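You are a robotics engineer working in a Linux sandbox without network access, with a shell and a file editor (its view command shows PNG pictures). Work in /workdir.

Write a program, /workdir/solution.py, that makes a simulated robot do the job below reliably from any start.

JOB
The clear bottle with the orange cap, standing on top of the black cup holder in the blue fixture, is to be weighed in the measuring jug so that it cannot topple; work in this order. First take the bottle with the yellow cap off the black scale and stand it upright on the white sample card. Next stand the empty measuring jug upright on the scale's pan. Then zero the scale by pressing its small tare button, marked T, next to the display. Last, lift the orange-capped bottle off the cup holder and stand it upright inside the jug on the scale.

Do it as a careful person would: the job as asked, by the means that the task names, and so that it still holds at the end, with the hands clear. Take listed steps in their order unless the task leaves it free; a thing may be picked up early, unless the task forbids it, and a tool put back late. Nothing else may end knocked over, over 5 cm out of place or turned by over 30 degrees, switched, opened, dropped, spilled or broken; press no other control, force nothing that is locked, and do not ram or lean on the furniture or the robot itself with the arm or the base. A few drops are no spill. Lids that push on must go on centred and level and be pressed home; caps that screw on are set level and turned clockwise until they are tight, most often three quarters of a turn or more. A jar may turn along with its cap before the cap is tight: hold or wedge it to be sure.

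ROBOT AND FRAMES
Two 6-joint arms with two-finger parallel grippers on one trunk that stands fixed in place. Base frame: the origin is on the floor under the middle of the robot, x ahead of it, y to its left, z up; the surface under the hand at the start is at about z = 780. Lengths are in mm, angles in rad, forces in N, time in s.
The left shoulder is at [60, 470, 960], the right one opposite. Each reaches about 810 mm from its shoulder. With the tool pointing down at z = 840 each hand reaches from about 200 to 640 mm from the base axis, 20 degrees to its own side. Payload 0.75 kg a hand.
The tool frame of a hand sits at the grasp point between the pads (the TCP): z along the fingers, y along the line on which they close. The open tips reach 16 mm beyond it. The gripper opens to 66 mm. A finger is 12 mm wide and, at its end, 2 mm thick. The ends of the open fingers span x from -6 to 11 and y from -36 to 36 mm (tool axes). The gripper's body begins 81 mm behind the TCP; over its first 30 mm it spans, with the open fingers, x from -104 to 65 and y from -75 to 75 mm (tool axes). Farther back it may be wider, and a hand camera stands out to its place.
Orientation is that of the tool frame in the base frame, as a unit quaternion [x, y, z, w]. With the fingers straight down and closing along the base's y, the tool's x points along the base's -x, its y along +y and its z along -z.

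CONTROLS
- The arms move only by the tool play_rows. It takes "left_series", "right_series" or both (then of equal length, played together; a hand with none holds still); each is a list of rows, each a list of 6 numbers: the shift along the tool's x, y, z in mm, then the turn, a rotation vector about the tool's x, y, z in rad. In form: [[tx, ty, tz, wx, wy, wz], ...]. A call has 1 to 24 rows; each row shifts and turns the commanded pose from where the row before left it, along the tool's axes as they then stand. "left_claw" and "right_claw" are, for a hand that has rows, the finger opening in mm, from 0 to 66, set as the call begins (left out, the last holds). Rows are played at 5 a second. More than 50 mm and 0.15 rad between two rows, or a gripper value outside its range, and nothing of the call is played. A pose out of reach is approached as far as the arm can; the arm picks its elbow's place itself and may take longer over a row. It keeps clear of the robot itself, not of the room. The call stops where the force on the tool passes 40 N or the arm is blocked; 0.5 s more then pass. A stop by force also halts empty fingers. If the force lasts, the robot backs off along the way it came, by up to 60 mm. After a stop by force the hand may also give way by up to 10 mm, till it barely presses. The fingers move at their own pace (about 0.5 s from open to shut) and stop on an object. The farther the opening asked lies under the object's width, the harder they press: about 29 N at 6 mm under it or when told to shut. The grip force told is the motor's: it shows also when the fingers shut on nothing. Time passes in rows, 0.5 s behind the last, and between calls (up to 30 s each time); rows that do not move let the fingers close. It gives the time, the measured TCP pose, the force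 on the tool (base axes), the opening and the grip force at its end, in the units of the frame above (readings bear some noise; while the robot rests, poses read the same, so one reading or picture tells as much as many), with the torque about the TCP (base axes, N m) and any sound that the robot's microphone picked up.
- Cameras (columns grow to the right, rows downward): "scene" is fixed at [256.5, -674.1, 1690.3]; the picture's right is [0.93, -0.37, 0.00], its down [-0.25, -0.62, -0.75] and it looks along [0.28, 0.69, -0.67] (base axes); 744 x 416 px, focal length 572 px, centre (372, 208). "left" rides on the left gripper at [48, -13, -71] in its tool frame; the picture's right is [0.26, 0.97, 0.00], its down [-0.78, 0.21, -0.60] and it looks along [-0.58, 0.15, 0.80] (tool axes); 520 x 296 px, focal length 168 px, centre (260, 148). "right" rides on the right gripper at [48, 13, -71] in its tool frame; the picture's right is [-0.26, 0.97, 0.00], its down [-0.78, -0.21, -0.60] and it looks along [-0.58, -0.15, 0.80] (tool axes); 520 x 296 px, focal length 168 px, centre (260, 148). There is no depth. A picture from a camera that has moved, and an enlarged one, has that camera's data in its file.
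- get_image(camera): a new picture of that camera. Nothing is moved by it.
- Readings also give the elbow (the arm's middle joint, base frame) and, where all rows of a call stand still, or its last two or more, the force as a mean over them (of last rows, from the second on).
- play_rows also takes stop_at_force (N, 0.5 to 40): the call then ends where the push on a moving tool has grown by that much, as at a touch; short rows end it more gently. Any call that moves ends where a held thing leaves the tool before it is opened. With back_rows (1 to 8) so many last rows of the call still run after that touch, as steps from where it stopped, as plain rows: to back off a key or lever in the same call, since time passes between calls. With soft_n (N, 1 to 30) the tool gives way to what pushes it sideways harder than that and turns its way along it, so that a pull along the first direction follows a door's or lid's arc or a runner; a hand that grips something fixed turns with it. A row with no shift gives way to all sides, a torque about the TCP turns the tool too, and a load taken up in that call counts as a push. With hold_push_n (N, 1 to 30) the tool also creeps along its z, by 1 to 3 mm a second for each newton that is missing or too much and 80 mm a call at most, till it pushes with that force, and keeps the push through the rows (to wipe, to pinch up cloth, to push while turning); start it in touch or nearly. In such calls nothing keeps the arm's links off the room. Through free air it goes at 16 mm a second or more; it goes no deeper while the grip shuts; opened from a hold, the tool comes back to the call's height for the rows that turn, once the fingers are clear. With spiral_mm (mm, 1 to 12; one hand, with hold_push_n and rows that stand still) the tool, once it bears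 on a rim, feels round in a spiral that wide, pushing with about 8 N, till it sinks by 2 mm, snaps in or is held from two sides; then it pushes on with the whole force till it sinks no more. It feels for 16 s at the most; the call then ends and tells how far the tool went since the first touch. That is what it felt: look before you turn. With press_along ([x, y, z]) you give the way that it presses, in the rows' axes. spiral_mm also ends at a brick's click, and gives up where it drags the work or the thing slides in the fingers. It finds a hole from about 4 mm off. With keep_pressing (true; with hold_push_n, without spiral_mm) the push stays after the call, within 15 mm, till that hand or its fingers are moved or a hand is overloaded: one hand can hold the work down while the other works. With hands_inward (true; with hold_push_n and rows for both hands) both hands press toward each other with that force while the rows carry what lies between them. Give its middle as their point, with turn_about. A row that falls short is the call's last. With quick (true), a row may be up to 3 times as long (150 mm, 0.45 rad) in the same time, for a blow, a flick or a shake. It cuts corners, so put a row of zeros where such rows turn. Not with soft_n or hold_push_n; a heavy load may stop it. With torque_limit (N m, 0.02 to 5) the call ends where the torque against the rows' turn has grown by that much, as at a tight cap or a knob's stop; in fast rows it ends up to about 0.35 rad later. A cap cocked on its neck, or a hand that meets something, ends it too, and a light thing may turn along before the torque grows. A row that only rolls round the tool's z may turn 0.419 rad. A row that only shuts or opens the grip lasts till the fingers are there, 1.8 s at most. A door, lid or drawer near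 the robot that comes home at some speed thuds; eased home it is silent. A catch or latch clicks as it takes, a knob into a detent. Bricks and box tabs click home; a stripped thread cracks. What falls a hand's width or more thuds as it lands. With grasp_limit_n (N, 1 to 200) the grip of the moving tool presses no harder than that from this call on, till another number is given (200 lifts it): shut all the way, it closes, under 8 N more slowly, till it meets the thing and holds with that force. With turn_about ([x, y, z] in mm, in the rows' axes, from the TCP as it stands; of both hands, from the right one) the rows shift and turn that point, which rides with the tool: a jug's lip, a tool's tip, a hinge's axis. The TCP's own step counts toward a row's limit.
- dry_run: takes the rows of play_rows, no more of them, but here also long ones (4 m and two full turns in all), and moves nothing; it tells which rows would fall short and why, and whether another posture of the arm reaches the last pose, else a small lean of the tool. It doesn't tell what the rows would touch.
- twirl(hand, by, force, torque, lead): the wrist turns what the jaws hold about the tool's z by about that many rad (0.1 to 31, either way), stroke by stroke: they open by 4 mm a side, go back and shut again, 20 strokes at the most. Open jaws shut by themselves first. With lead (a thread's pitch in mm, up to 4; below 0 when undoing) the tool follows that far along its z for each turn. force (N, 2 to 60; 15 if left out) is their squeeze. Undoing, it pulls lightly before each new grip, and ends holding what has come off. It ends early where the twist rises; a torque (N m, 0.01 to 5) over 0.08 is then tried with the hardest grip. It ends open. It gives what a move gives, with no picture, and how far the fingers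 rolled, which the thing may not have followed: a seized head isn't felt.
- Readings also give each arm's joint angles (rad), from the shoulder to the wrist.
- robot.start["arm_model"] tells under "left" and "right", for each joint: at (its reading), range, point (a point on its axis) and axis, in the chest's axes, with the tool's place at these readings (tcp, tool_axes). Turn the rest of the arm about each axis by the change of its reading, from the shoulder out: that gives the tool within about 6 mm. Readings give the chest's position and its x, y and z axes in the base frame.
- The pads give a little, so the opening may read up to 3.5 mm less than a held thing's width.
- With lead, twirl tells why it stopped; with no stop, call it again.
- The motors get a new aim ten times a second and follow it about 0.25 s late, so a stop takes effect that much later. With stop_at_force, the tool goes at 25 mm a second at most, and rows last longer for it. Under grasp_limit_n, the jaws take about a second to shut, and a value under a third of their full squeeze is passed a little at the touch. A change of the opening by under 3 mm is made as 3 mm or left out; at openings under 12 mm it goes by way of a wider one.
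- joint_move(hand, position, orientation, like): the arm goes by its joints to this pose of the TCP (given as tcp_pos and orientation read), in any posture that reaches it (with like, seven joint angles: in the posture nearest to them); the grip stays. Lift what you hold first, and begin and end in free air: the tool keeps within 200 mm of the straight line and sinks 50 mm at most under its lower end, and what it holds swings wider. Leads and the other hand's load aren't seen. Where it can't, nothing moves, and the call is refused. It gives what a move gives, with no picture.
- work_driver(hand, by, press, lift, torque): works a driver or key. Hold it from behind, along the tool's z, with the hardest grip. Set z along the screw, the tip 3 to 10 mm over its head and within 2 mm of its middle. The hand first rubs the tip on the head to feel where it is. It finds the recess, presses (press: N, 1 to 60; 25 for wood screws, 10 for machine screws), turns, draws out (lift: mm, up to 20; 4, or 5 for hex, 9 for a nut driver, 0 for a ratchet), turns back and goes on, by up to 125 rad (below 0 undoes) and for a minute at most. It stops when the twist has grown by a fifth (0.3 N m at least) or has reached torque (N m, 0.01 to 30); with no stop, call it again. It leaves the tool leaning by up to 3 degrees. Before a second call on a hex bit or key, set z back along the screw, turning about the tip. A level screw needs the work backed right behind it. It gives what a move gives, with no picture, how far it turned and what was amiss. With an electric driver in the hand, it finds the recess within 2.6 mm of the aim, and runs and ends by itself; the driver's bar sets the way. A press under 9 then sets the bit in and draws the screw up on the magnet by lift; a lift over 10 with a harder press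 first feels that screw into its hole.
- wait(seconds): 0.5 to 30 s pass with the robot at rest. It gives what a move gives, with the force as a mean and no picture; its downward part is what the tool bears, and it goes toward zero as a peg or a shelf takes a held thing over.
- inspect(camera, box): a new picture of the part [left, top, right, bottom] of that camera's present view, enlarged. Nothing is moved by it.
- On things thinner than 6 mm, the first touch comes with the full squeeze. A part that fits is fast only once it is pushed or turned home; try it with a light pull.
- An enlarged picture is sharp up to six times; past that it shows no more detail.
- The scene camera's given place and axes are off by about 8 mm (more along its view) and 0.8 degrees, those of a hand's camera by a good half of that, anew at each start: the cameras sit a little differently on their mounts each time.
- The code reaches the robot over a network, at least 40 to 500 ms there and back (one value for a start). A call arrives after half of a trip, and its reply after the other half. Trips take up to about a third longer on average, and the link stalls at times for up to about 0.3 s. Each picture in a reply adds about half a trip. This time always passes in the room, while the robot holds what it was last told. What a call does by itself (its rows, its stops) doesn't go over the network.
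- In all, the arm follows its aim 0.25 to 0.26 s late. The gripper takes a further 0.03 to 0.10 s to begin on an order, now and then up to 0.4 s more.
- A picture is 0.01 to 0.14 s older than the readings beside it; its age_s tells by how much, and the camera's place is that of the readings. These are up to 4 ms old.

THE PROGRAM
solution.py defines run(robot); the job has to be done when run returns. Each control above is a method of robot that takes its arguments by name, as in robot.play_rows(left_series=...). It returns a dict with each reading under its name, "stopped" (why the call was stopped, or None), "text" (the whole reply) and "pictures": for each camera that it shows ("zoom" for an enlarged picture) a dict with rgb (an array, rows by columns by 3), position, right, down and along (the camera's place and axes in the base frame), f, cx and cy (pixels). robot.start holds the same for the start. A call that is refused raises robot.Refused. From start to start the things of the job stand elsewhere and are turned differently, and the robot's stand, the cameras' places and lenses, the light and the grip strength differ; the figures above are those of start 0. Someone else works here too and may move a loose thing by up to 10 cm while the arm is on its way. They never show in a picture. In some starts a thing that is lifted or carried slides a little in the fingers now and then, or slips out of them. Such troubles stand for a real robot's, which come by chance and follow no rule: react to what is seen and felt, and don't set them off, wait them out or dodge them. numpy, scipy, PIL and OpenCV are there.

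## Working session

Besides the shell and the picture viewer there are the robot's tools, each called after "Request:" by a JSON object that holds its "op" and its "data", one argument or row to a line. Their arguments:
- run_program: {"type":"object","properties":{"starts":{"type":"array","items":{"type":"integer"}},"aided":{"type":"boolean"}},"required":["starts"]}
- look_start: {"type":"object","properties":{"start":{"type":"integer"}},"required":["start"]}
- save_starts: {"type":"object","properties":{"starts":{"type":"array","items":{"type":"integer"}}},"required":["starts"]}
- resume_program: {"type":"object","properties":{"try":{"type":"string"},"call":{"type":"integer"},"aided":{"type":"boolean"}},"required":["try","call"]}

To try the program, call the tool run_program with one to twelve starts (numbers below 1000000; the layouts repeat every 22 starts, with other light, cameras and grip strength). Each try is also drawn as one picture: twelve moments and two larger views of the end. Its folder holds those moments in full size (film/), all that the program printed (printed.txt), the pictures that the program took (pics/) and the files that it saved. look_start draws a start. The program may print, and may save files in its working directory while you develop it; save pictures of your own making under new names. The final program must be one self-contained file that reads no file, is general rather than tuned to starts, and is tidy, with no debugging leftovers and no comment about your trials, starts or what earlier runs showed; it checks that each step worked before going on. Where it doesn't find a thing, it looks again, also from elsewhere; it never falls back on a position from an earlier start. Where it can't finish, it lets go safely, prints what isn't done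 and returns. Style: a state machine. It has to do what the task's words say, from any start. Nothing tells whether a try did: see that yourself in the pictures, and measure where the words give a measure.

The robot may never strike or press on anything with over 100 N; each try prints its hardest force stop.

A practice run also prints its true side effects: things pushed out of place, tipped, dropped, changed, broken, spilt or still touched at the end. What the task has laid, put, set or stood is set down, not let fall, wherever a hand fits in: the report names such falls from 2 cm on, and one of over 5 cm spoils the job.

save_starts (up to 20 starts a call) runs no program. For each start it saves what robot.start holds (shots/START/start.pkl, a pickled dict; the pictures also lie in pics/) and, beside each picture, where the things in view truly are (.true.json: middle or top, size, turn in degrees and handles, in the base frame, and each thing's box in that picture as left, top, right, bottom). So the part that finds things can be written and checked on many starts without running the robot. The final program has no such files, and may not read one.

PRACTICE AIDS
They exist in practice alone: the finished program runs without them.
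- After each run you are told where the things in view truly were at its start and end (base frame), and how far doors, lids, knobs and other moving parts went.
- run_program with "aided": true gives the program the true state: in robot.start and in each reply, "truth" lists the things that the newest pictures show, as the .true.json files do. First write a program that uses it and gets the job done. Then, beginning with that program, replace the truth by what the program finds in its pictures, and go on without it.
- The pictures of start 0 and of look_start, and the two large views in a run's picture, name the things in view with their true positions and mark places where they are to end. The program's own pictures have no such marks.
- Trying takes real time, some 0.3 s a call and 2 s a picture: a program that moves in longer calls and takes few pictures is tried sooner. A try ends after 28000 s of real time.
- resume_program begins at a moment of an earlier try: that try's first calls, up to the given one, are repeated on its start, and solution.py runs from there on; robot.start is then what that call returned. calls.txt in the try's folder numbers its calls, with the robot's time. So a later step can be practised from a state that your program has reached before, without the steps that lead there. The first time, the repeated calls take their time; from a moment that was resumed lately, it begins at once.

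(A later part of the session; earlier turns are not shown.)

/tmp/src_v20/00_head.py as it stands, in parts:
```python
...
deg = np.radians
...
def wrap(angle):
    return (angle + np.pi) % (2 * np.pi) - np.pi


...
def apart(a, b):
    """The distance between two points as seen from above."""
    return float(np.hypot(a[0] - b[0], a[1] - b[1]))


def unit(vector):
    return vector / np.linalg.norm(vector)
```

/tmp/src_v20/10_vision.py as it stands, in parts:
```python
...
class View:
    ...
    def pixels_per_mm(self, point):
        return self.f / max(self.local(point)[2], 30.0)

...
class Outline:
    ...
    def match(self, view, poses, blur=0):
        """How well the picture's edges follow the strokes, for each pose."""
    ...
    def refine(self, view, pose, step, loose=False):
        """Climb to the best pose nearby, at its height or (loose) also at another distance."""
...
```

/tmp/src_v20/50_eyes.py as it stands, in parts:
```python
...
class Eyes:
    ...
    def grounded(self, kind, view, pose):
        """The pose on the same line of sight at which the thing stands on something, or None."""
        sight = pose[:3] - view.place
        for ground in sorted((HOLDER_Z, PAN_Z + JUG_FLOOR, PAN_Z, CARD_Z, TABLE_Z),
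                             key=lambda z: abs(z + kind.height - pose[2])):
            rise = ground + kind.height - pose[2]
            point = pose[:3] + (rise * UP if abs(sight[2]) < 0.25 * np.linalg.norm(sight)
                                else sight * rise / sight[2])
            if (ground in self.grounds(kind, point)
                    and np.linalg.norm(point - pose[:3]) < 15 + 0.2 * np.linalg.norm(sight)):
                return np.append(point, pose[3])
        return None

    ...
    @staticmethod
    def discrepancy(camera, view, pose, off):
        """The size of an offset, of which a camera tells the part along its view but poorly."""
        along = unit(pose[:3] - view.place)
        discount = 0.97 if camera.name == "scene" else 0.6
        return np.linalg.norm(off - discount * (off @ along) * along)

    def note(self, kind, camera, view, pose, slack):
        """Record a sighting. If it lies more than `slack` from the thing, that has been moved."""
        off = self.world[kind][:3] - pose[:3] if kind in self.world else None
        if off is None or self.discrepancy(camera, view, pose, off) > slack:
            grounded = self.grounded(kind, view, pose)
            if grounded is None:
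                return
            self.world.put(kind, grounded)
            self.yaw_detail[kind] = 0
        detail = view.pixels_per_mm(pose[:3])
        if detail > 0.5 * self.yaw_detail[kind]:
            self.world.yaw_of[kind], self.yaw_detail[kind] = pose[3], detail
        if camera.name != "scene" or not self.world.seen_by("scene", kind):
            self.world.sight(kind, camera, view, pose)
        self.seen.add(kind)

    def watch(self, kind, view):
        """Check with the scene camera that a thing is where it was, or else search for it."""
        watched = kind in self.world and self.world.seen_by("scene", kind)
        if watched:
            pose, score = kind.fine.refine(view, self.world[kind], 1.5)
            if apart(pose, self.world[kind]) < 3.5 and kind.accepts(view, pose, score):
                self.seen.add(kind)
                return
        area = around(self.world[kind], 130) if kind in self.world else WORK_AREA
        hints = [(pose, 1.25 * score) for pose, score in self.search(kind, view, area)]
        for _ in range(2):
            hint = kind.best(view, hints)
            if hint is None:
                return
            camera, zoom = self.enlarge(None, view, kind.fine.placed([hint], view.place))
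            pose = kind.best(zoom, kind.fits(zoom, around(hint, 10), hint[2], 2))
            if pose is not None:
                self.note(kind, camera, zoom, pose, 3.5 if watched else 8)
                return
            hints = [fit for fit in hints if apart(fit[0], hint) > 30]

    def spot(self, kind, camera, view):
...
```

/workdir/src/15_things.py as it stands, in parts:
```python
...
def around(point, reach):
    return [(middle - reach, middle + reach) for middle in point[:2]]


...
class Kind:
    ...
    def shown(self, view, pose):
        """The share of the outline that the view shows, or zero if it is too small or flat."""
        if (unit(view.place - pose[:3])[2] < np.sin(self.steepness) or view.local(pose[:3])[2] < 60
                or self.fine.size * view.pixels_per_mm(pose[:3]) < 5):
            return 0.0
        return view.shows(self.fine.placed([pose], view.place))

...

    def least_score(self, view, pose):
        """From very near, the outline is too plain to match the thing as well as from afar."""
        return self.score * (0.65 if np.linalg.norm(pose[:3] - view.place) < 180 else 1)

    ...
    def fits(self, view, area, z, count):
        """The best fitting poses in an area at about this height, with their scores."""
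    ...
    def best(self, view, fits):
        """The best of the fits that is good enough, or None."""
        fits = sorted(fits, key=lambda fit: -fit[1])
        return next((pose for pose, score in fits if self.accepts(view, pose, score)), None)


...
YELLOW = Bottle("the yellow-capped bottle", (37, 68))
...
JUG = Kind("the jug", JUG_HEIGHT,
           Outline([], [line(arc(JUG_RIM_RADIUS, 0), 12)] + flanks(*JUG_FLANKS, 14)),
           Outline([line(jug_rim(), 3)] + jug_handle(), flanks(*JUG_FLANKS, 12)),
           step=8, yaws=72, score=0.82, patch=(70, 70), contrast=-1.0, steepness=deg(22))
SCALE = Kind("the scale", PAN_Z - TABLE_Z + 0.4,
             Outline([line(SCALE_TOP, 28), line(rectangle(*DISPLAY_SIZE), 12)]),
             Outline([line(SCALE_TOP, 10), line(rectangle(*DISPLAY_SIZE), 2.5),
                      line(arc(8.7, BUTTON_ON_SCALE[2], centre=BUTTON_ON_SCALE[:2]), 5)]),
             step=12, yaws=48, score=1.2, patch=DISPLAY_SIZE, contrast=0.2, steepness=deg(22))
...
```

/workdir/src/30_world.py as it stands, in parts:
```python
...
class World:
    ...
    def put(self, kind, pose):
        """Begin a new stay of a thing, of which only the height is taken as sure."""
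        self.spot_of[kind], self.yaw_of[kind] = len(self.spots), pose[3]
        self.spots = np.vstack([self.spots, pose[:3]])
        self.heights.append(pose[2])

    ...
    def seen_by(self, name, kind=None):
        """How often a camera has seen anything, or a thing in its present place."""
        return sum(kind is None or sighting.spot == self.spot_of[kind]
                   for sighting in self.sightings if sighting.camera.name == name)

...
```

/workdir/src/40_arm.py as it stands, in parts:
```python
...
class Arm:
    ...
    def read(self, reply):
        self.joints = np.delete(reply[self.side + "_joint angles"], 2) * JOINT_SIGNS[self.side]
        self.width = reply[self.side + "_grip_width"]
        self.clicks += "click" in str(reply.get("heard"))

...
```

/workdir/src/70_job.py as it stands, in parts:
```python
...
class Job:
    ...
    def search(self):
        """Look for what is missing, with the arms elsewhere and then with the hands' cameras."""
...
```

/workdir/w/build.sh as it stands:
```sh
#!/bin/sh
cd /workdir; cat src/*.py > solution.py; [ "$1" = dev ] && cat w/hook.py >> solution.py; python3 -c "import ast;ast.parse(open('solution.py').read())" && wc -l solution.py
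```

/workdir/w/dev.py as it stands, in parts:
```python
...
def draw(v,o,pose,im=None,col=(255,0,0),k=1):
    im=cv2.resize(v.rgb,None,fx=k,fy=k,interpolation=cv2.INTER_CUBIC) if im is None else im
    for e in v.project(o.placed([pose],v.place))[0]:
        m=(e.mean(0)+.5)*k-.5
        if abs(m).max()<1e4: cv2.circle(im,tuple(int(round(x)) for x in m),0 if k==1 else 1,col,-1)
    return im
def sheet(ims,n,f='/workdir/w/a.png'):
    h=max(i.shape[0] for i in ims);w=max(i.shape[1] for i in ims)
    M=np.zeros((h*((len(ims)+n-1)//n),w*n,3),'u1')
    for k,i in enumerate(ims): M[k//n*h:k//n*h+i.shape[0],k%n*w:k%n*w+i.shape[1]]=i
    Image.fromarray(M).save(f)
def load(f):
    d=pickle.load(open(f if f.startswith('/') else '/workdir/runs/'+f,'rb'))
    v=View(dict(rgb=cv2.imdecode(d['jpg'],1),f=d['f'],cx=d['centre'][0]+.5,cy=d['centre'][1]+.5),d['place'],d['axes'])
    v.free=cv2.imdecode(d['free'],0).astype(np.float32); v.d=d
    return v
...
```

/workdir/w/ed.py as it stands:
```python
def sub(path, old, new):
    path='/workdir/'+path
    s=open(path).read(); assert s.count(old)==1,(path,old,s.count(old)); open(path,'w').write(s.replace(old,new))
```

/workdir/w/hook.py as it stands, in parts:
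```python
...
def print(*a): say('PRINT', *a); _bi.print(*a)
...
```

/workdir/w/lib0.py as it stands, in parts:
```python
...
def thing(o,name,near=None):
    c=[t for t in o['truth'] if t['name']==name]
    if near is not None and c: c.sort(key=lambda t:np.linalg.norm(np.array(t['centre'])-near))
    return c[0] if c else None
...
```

```bash
cd /workdir; cat > w/t16.py <<'EOF'
# hand-camera "moved" claims and jug yaw errors in logs
import glob,re,ast,sys,numpy as np
P=lambda x:np.array(ast.literal_eval(x[x.index('['):x.index(']')+1]))
for d in sorted(sum((glob.glob(f'/workdir/runs/{a}*') for a in sys.argv[1:]),[])):
    T={};puts=[];known={};ph='';bad=[];look=''
    for l in open(d+'/log.txt'):
        if l.startswith('=='): ph=' '.join(l.split()[1:3]);puts=[]
        elif l.startswith('      truth'): T[l.split()[1]]=P(l)
        elif l.startswith(('   claw','   glide','   jump')): puts=[]
        elif l.startswith('    put'): puts.append((l.split()[1],np.array(l[l.index('[')+1:l.index(']')].split(),float)))
        elif l.startswith('  look'):
            look=l
            for k,p in puts:
                if k in known and k+'z+' not in l and k in T:
                    t=T[k][:2].copy()
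                    if k=='S': t-=(104,0)
                    if k=='J': t-=14.5*np.array([np.cos(np.radians(T[k][3])),np.sin(np.radians(T[k][3]))])
                    print(d[14:],ph,k,'moved',round(np.hypot(*(p[:2]-known[k][:2]))),'err',round(np.hypot(*(p[:2]-t))),re.findall(k+r'[szh][+-]\S+',l))
            puts=[]
        elif l.startswith('    at'):
            known={m[0]:P(m) for m in re.findall(r'[SCJYO]\[[^]]*\]',l)}
            if 'J' in known and 'J' in T:
                e=(known['J'][3]-T['J'][3]+180)%360-180
                if abs(e)>20: bad.append(f"{ph}:{e:.0f}{re.findall(r'J[zh][+]\S+',look)}")
    if bad: print('   YAW',d[14:],' '.join(bad)[:330])
EOF
python3 w/t16.py 017 018 019 020 022 023 024
```

```text
   YAW 017_start100 put_down J:-29['Jh+0.69/0.7']
   YAW 017_start101 put_down J:70['Jz+1.20/1.0', 'Jh+0.66/0.5'] tare -:70[] tare -:70['Jh+1.14/0.8'] approach O:70[] pick_up O:70[] carry O:70[]
   YAW 017_start105 approach J:-180['Jh+0.84/0.5'] put_down J:175['Jz+1.39/1.0', 'Jh+0.86/0.5'] tare -:175[] tare -:175['Jh+1.31/1.0'] approach O:175[] pick_up O:175[] carry O:175[]
   YAW 017_start108 approach J:145['Jh+0.70/0.4'] put_down J:148['Jz+1.45/1.0', 'Jh+0.70/0.4'] tare -:148[] tare -:150['Jh+0.87/0.8'] approach O:150[] pick_up O:150[] carry O:150[] put_down O:150[] review -:150[]
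   YAW 017_start112 put_down J:-80['Jz+1.13/1.0', 'Jh+0.93/0.6']
018_start121 approach J J moved 93 err 2 ['Js+1.70/1.0', 'Jz-0.29/1.0', 'Js-0.51/1.0', 'Jh+0.82/0.5']
   YAW 018_start121 approach J:151['Jh+0.82/0.5']
   YAW 018_start122 put_down J:-28['Jz+1.57/1.0', 'Jh+0.59/0.6'] tare -:-28[] tare -:-28['Jh+1.08/1.0'] approach O:-28[] pick_up O:-28[] carry O:-28[] put_down O:-28[] review -:-28[]
   YAW 018_start123 approach J:75['Jh+0.63/0.5'] put_down J:162['Jz+1.28/1.0', 'Jh+0.75/0.7']
   YAW 018_start127 approach J:-174['Jh+0.84/0.6'] put_down J:-170['Jz+1.33/1.0', 'Jh+0.85/0.6'] tare -:-170[] tare -:-170['Jh+1.16/0.9'] approach O:-170[] pick_up O:-170[] carry O:-170[]
   YAW 018_start128 approach J:-165['Jh+0.72/0.5'] pick_up J:-165[]
   YAW 019_start139 put_down J:-95['Jz+1.22/1.0', 'Jh+0.79/0.4']
019_start140 put_down J C moved 11 err 5 ['Cs-2.06/1.0', 'Ch+1.06/0.7']
   YAW 019_start140 approach J:64['Jh+0.76/0.7'] pick_up J:64[] put_down J:69['Jz+1.35/1.0', 'Jh+0.75/0.6'] tare -:69[] tare -:69['Jh+1.15/0.8'] approach O:69[] pick_up O:69[]
   YAW 020_start144 put_down J:-88['Jz+1.44/1.0', 'Jh+0.51/0.6']
020_start145 approach J C moved 19 err 15 ['Cs-1.23/1.0', 'Ch+1.18/0.7']
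   YAW 020_start147 approach J:-109['Jh+0.79/0.4'] put_down J:-107['Jz+1.26/1.0', 'Jh+0.81/0.4']
   YAW 020_start149 approach J:-180['Jh+0.90/0.6'] put_down J:173['Jz+1.40/1.0', 'Jh+0.89/0.5'] tare -:173[] tare -:173['Jh+1.24/1.0'] approach O:173[] pick_up O:173[] carry O:173[] put_down O:173[] review -:173[]
   YAW 020_start152 approach J:145['Jh+0.91/0.5'] pick_up J:145[] put_down J:148['Jz+1.47/1.0', 'Jh+0.78/0.5'] tare -:148[] tare -:148['Jh+1.15/0.9'] approach O:148[] pick_up O:148[] carry O:148[] put_down O:148[] review -:148[]
022_start157 put_down O Y moved 96 err 101 ['Ys-0.12/1.0', 'Yh+0.95/0.9']
022_start158 search Y C moved 3 err 623 ['Cs+1.61/1.0', 'Cz-1.20/1.0', 'Cs-0.77/1.0', 'Ch+1.51/1.0']
   YAW 022_start161 approach J:-121['Jh+0.69/0.5']
   YAW 022_start165 calibrate -:-159['Jh+0.70/0.8'] calibrate -:-153['Jh+0.75/0.5'] approach Y:-153[] pick_up Y:-153[] carry Y:-153[] put_down Y:-153[] approach J:-128['Jh+0.68/0.4'] pick_up J:-128[] put_down J:-118['Jh+0.69/0.4'] aim -:-118[] aim -:-118[] tare -:-118['Jh+1.52/0.9'] approach O:-118[] pick_up O:-118[] carry O:-118[] put_down O:-118[
   YAW 023_start167 put_down J:62['Jh+0.74/0.7']
023_start169 approach Y O moved 53 err 6 ['Os-0.00/1.0', 'Oh+0.82/0.9']
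023_start169 approach O O moved 15 err 15 ['Os-0.00/1.0', 'Oh+0.81/1.0']
   YAW 023_start169 approach J:-42['Jz+0.98/1.0', 'Jh+0.85/0.6'] approach J:-149['Jz+0.90/1.0', 'Jh+0.98/0.5']
   YAW 023_start171 approach J:-178['Jh+0.78/0.6']
024_start173 put_down O Y moved 205 err 209 ['Ys-0.48/1.0', 'Yh+0.88/0.7']
   YAW 024_start174 approach J:151['Jh+0.73/0.4'] put_down J:142['Jz+1.49/1.0', 'Jh+0.65/0.4']
   YAW 024_start178 approach J:-166['Jh+0.74/0.4'] pick_up J:-166[] put_down J:-171['Jz+1.38/1.0', 'Jh+0.71/0.4']
024_start179 approach J S moved 146 err 144 ['Ss-0.97/1.0', 'Sh+0.76/0.6']
   YAW 024_start180 put_down J:-76['Jz+1.32/1.0', 'Jh+0.93/0.6']
   YAW 024_start183 approach J:120['Jz+0.85/1.0', 'Jh+0.82/0.5'] approach J:140['Jh+0.89/0.5']
```

```bash
cd /workdir; cat > w/t17.py <<'EOF'
exec(open('/workdir/w/dev.py').read())
ims=[]
for f,k,K in (('024_start173/v242_right.pkl','Y',YELLOW),('024_start179/v114_right.pkl','S',SCALE),('024_start174/v090_right.pkl','J',JUG),(None,'Y',YELLOW)):
    if f is None:
        import re
        L=open('/workdir/runs/022_start157/log.txt').read().split('== put_down O')[1]
        f='022_start157/v%03d_right.pkl'%int(re.search(r'look right c (\d+)',L).group(1))
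    v=load(f);p=v.d['things'][k]
    b=K.best(v,K.fits(v,around(p,130),p[2],3));print(f,b,K.fine.match(v,b[None]),K.shown(v,b),np.linalg.norm(b[:3]-v.place))
    ims.append(draw(v,K.fine,b))
sheet(ims,2)
EOF
python3 w/t17.py
```

```text
024_start173/v242_right.pkl [667.6 202.2 970.7   0. ] [0.9] 0.6653311848640442 628.2173462486287
024_start179/v114_right.pkl [ 426.8 -273.6  777.1    1.6] [0.8] 0.6271446347236633 446.05214011313603
024_start174/v090_right.pkl [360.8 160.5 924.6   0.2] [0.7] 0.6276785731315613 164.8468902595933
022_start157/v252_right.pkl [709.9 319.7 964.8   0. ] [0.9] 0.9412392973899841 696.8660685383962
```

View /workdir/w/a.png

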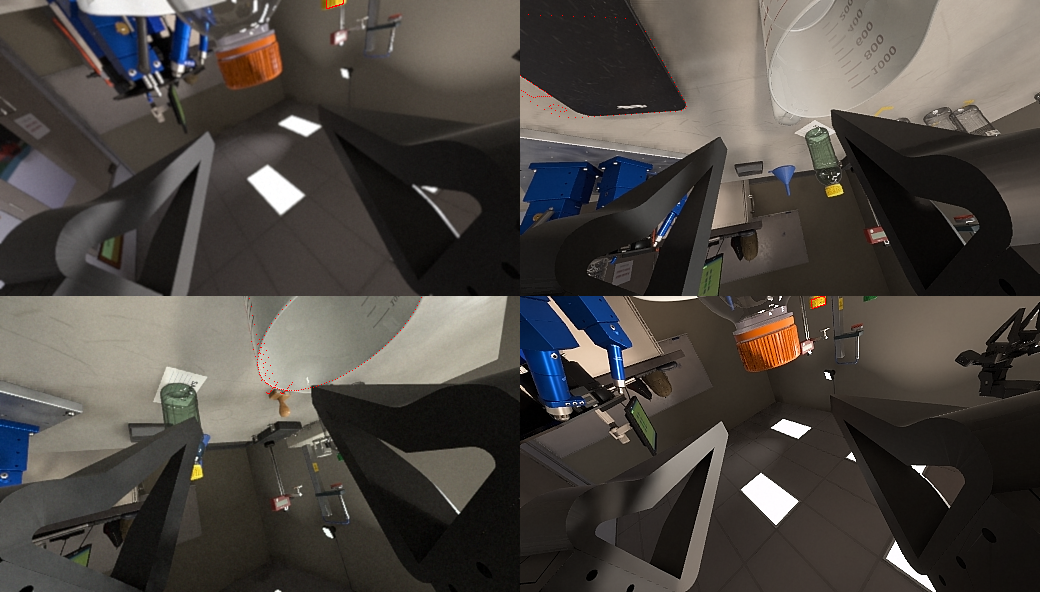

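```bash
cd /workdir; cat > w/t18.py <<'EOF'
exec(open('/workdir/w/dev.py').read())
from multiprocessing import Pool
def one(f):
    v=load(f);out=[];z=f.endswith('_z.pkl')
    for k,K in (('J',JUG),('S',SCALE)):
        if k not in v.d['things'] or k not in v.d['truth']: continue
        p=v.d['things'][k];t=v.d['truth'][k];yaw=deg(t[3]) if k=='J' else deg(t[3]+90)
        if K.shown(v,p)<(.8 if z else .35): continue
        b=K.best(v,K.fits(v,around(p,10 if z else 30 if k=='J' else 130),p[2],2)+[K.fine.refine(v,p,4,loose=True)])
        if b is not None: out.append((f[14:],k,'z' if z else 'h',float(K.fine.match(v,b[None])[0]),K.shown(v,b),np.degrees(wrap(b[3]-yaw)),v.pixels_per_mm(b[:3])))
    return out
if __name__=='__main__':
    fs=[f for f in sorted(glob.glob('/workdir/runs/02[034]*/v*.pkl')+glob.glob('/workdir/runs/018*/v*.pkl')) if not f.endswith('scene.pkl') and 't_z' not in f]
    print(len(fs))
    R=sum(Pool(2).map(one,fs,8),[]);pickle.dump(R,open('/workdir/w/t18.pkl','wb'))
EOF
time timeout 570 python3 w/t18.py; cat > w/t18r.py <<'EOF'
import pickle,numpy as np
R=pickle.load(open('/workdir/w/t18.pkl','rb'))
for k in 'JS':
  for c in 'zh':
    r=np.array([x[3:] for x in R if x[1]==k and x[2]==c]);bad=abs(r[:,2])>15
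    print(k,c,len(r),'good scores',np.percentile(r[~bad,0],(0,5,25,50,100)).round(2),'yaw err',np.percentile(abs(r[~bad,2]),(50,90,100)).round(1),'bad',bad.sum(),sorted([(round(a,2),round(b,2)) for a,b in r[bad,:2].tolist()])[::-1][:12])
EOF
python3 w/t18r.py
```

```text
1331
J z 93 good scores [0.71 0.84 0.94 1.18 1.58] yaw err [ 1.4  3.1 14.7] bad 0 []
J h 421 good scores [0.54 0.79 0.98 1.13 1.69] yaw err [ 1.1  3.7 14. ] bad 33 [(0.93, 1.0), (0.91, 1.0), (0.84, 0.74), (0.82, 1.0), (0.82, 0.73), (0.76, 0.69), (0.75, 0.73), (0.75, 0.72), (0.74, 0.68), (0.73, 0.79), (0.7, 0.8), (0.69, 0.79)]
S z 78 good scores [1.06 1.22 1.35 1.43 2.05] yaw err [0.2 0.6 1.1] bad 0 []
S h 329 good scores [0.76 1.21 1.42 1.56 2.05] yaw err [0.6 2.2 7.5] bad 0 []
real	2m12.856s
user	4m11.838s
sys	0m7.965s
```

```bash
cd /workdir; python3 - <<'EOF'
exec(open('/workdir/w/ed.py').read())
sub('src/15_things.py','''    def least_score(self, view, pose):''','''    def is_clear(self, view, pose):
        """Whether a fit is so good that it may overrule what is known of the thing."""
        return self.shown(view, pose) > 0.8 and self.fine.match(view, pose[None])[0] > 1.05

    def least_score(self, view, pose):''')
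sub('src/50_eyes.py','''        off = self.world[kind][:3] - pose[:3] if kind in self.world else None
        if off is None or self.discrepancy(camera, view, pose, off) > slack:
            grounded = self.grounded(kind, view, pose)
            if grounded is None:
                return
            self.world.put(kind, grounded)
            self.yaw_detail[kind] = 0
        detail = view.pixels_per_mm(pose[:3])
        if detail > 0.5 * self.yaw_detail[kind]:
''','''        known = self.world[kind] if kind in self.world else None
        if known is None or self.discrepancy(camera, view, pose, known) > slack:
            point = self.grounded(kind, view, pose)
            if point is None:
                return
            self.world.put(kind, np.append(point, (pose if known is None else known)[3]))
            self.yaw_detail[kind] = 0
        detail = view.pixels_per_mm(pose[:3])
        if detail > 0.5 * self.yaw_detail[kind] and kind.is_clear(view, pose):
''')
sub('src/50_eyes.py','''    def discrepancy(camera, view, pose, off):
        """The size of an offset, of which a camera tells the part along its view but poorly."""
        along = unit(pose[:3] - view.place)
''','''    def discrepancy(camera, view, pose, other):
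        """How far two poses lie apart to a camera, which tells distances but poorly."""
        along, off = unit(pose[:3] - view.place), (other - pose)[:3]
''')
sub('src/50_eyes.py','''        """The pose on the same line of sight at which''','''        """The point on the same line of sight at which''')
sub('src/50_eyes.py','''                return np.append(point, pose[3])
''','''                return point
''')
sub('src/50_eyes.py','''        if pose is not None:
            sure = kind not in self.seen and self.world.seen_by(camera.name) >= 6
            slack = 7 + 0.02 * np.linalg.norm(pose[:3] - view.place) if sure else np.inf
            self.note(kind, camera, view, pose, slack)
''','''        if pose is None:
            return
        distance = np.linalg.norm(pose[:3] - view.place)
        if kind not in self.world or kind in self.seen or self.world.seen_by(camera.name) < 6:
            self.note(kind, camera, view, pose, np.inf)
        elif apart(pose, self.world[kind]) < 40 or distance < 400 and kind.is_clear(view, pose):
            self.note(kind, camera, view, pose, 7 + 0.02 * distance)
''')
EOF
awk '/^== put_down J/{p=1} /^== tare/{exit} p' runs/024_start180/log.txt | grep "^==\|put \|  look\|    at \|PRINT" | cut -c1-200 | head -12;  awk '/^== approach J/{p=1} /^== lift J/{exit} p' runs/024_start183/log.txt | grep "^==\|put \|  look\|    at \|PRINT\|truth" | cut -c1-200 | head -32
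```

```text
== put_down J t=165 call=98 cpu=37 
    put J [402.8 -72.1 943.2 106.1]
  look left c 117 seen SCJYO Ss+1.29/1.0 Sz+1.35/1.0 Js+1.80/1.0 Jz+1.32/1.0 Sh-0.29/0.7 Jh+0.93/0.6 Oh+0.51/0.6
    at S[299, -71, 798, 0] C[725, 297, 782, 346] J[400, -72, 944, 36] Y[727, 292, 965, 0] O[763, -265, 1200, 0]
== approach J t=184 call=117 cpu=41 
  look right c 124 seen SCJYO Ss+1.32/1.0 Sz+1.35/1.0 Sh-0.40/0.8 Ch-1.12/1.0 Jh+0.71/0.7 Yh+0.94/1.0
    at S[301, -71, 798, 0] C[726, 298, 782, 346] J[402, -71, 944, 112] Y[727, 292, 965, 0] O[765, -264, 1200, 0]
== aim - t=201 call=124 cpu=45 
  look right c 130 seen SCJYO Ss+1.32/1.0 Sz+1.36/1.0 Sh-0.82/0.5 Ch-1.03/0.0 Jh+0.98/0.9 Yh-0.13/1.0
    at S[301, -71, 798, 0] C[726, 298, 782, 346] J[402, -71, 944, 112] Y[727, 292, 965, 0] O[765, -264, 1200, 0]
  look right c 140 seen SCJYO Ss+1.32/1.0 Sz+1.35/1.0 Sh+1.41/0.9 Ch-0.65/0.0 Jh-0.50/0.0 Yh-0.00/0.0
    at S[300, -72, 798, -1] C[725, 298, 782, 346] J[401, -71, 944, 112] Y[727, 292, 965, 0] O[764, -264, 1200, 0]
== approach J t=112 call=89 cpu=34 
  look left c 96 seen SCJYO Cs-2.07/1.0 Js+1.01/1.0 Jz+0.85/1.0 Sh-0.73/1.0 Ch+1.54/0.8 Jh+0.82/0.5 Yh-0.61/0.5 Oh-0.62/0.0
    at S[234, -129, 798, 0] C[501, 239, 782, 58] J[307, 194, 926, 230] Y[500, 240, 965, 0] O[772, -306, 1200, 0]
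== approach J t=122 call=96 cpu=40 
  look left c 102 seen SJYO Cs-2.08/1.0 Js+1.62/1.0 Jz+1.30/1.0 Ch-0.66/1.0 Jh+0.97/0.9 Yh+1.05/1.0
    at S[234, -131, 798, 0] C[501, 239, 782, 58] J[307, 193, 926, 109] Y[500, 240, 965, 0] O[773, -306, 1200, 0]
== approach J t=138 call=102 cpu=43 
  look left c 107 seen SCJYO Cs-2.07/1.0 Sh+1.38/1.0 Ch+1.78/1.0 Jh+0.89/0.5 Yh-0.00/0.4 Oh-0.60/0.0
    at S[234, -130, 798, 0] C[501, 239, 782, 58] J[307, 193, 926, 250] Y[500, 240, 965, 0] O[773, -306, 1200, 0]
== approach J t=152 call=107 cpu=47 
  look left c 113 seen SJYO Cs-2.05/1.0 Js+1.34/1.0 Jz+1.01/1.0 Sh-0.73/0.0 Ch-0.36/0.9 Jh+1.17/0.8 Yh-0.00/0.4
    at S[234, -130, 798, 0] C[501, 239, 782, 58] J[307, 194, 926, 112] Y[500, 240, 965, 0] O[772, -306, 1200, 0]
== pick_up J t=165 call=113 cpu=49 
  look None c 115 seen J 
    at S[234, -130, 798, 0] C[501, 239, 782, 58] J[307, 194, 926, 112] Y[500, 240, 965, 0] O[772, -306, 1200, 0]
      truth J [299.0, 210.0, 853.0, 110.0, 1.0, 779.0] 
```

```bash
cd /workdir; w/build.sh dev; python3 - <<'EOF'
import ast,re
s=open('/workdir/solution.py').read()
print(max(len(l) for l in s.split('# DEV HOOK')[0].split('\n')))
EOF
python3 -m pyflakes --version 2>&1 | head -1
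```

```text
1780 solution.py
100
python3.13: No module named pyflakes
```

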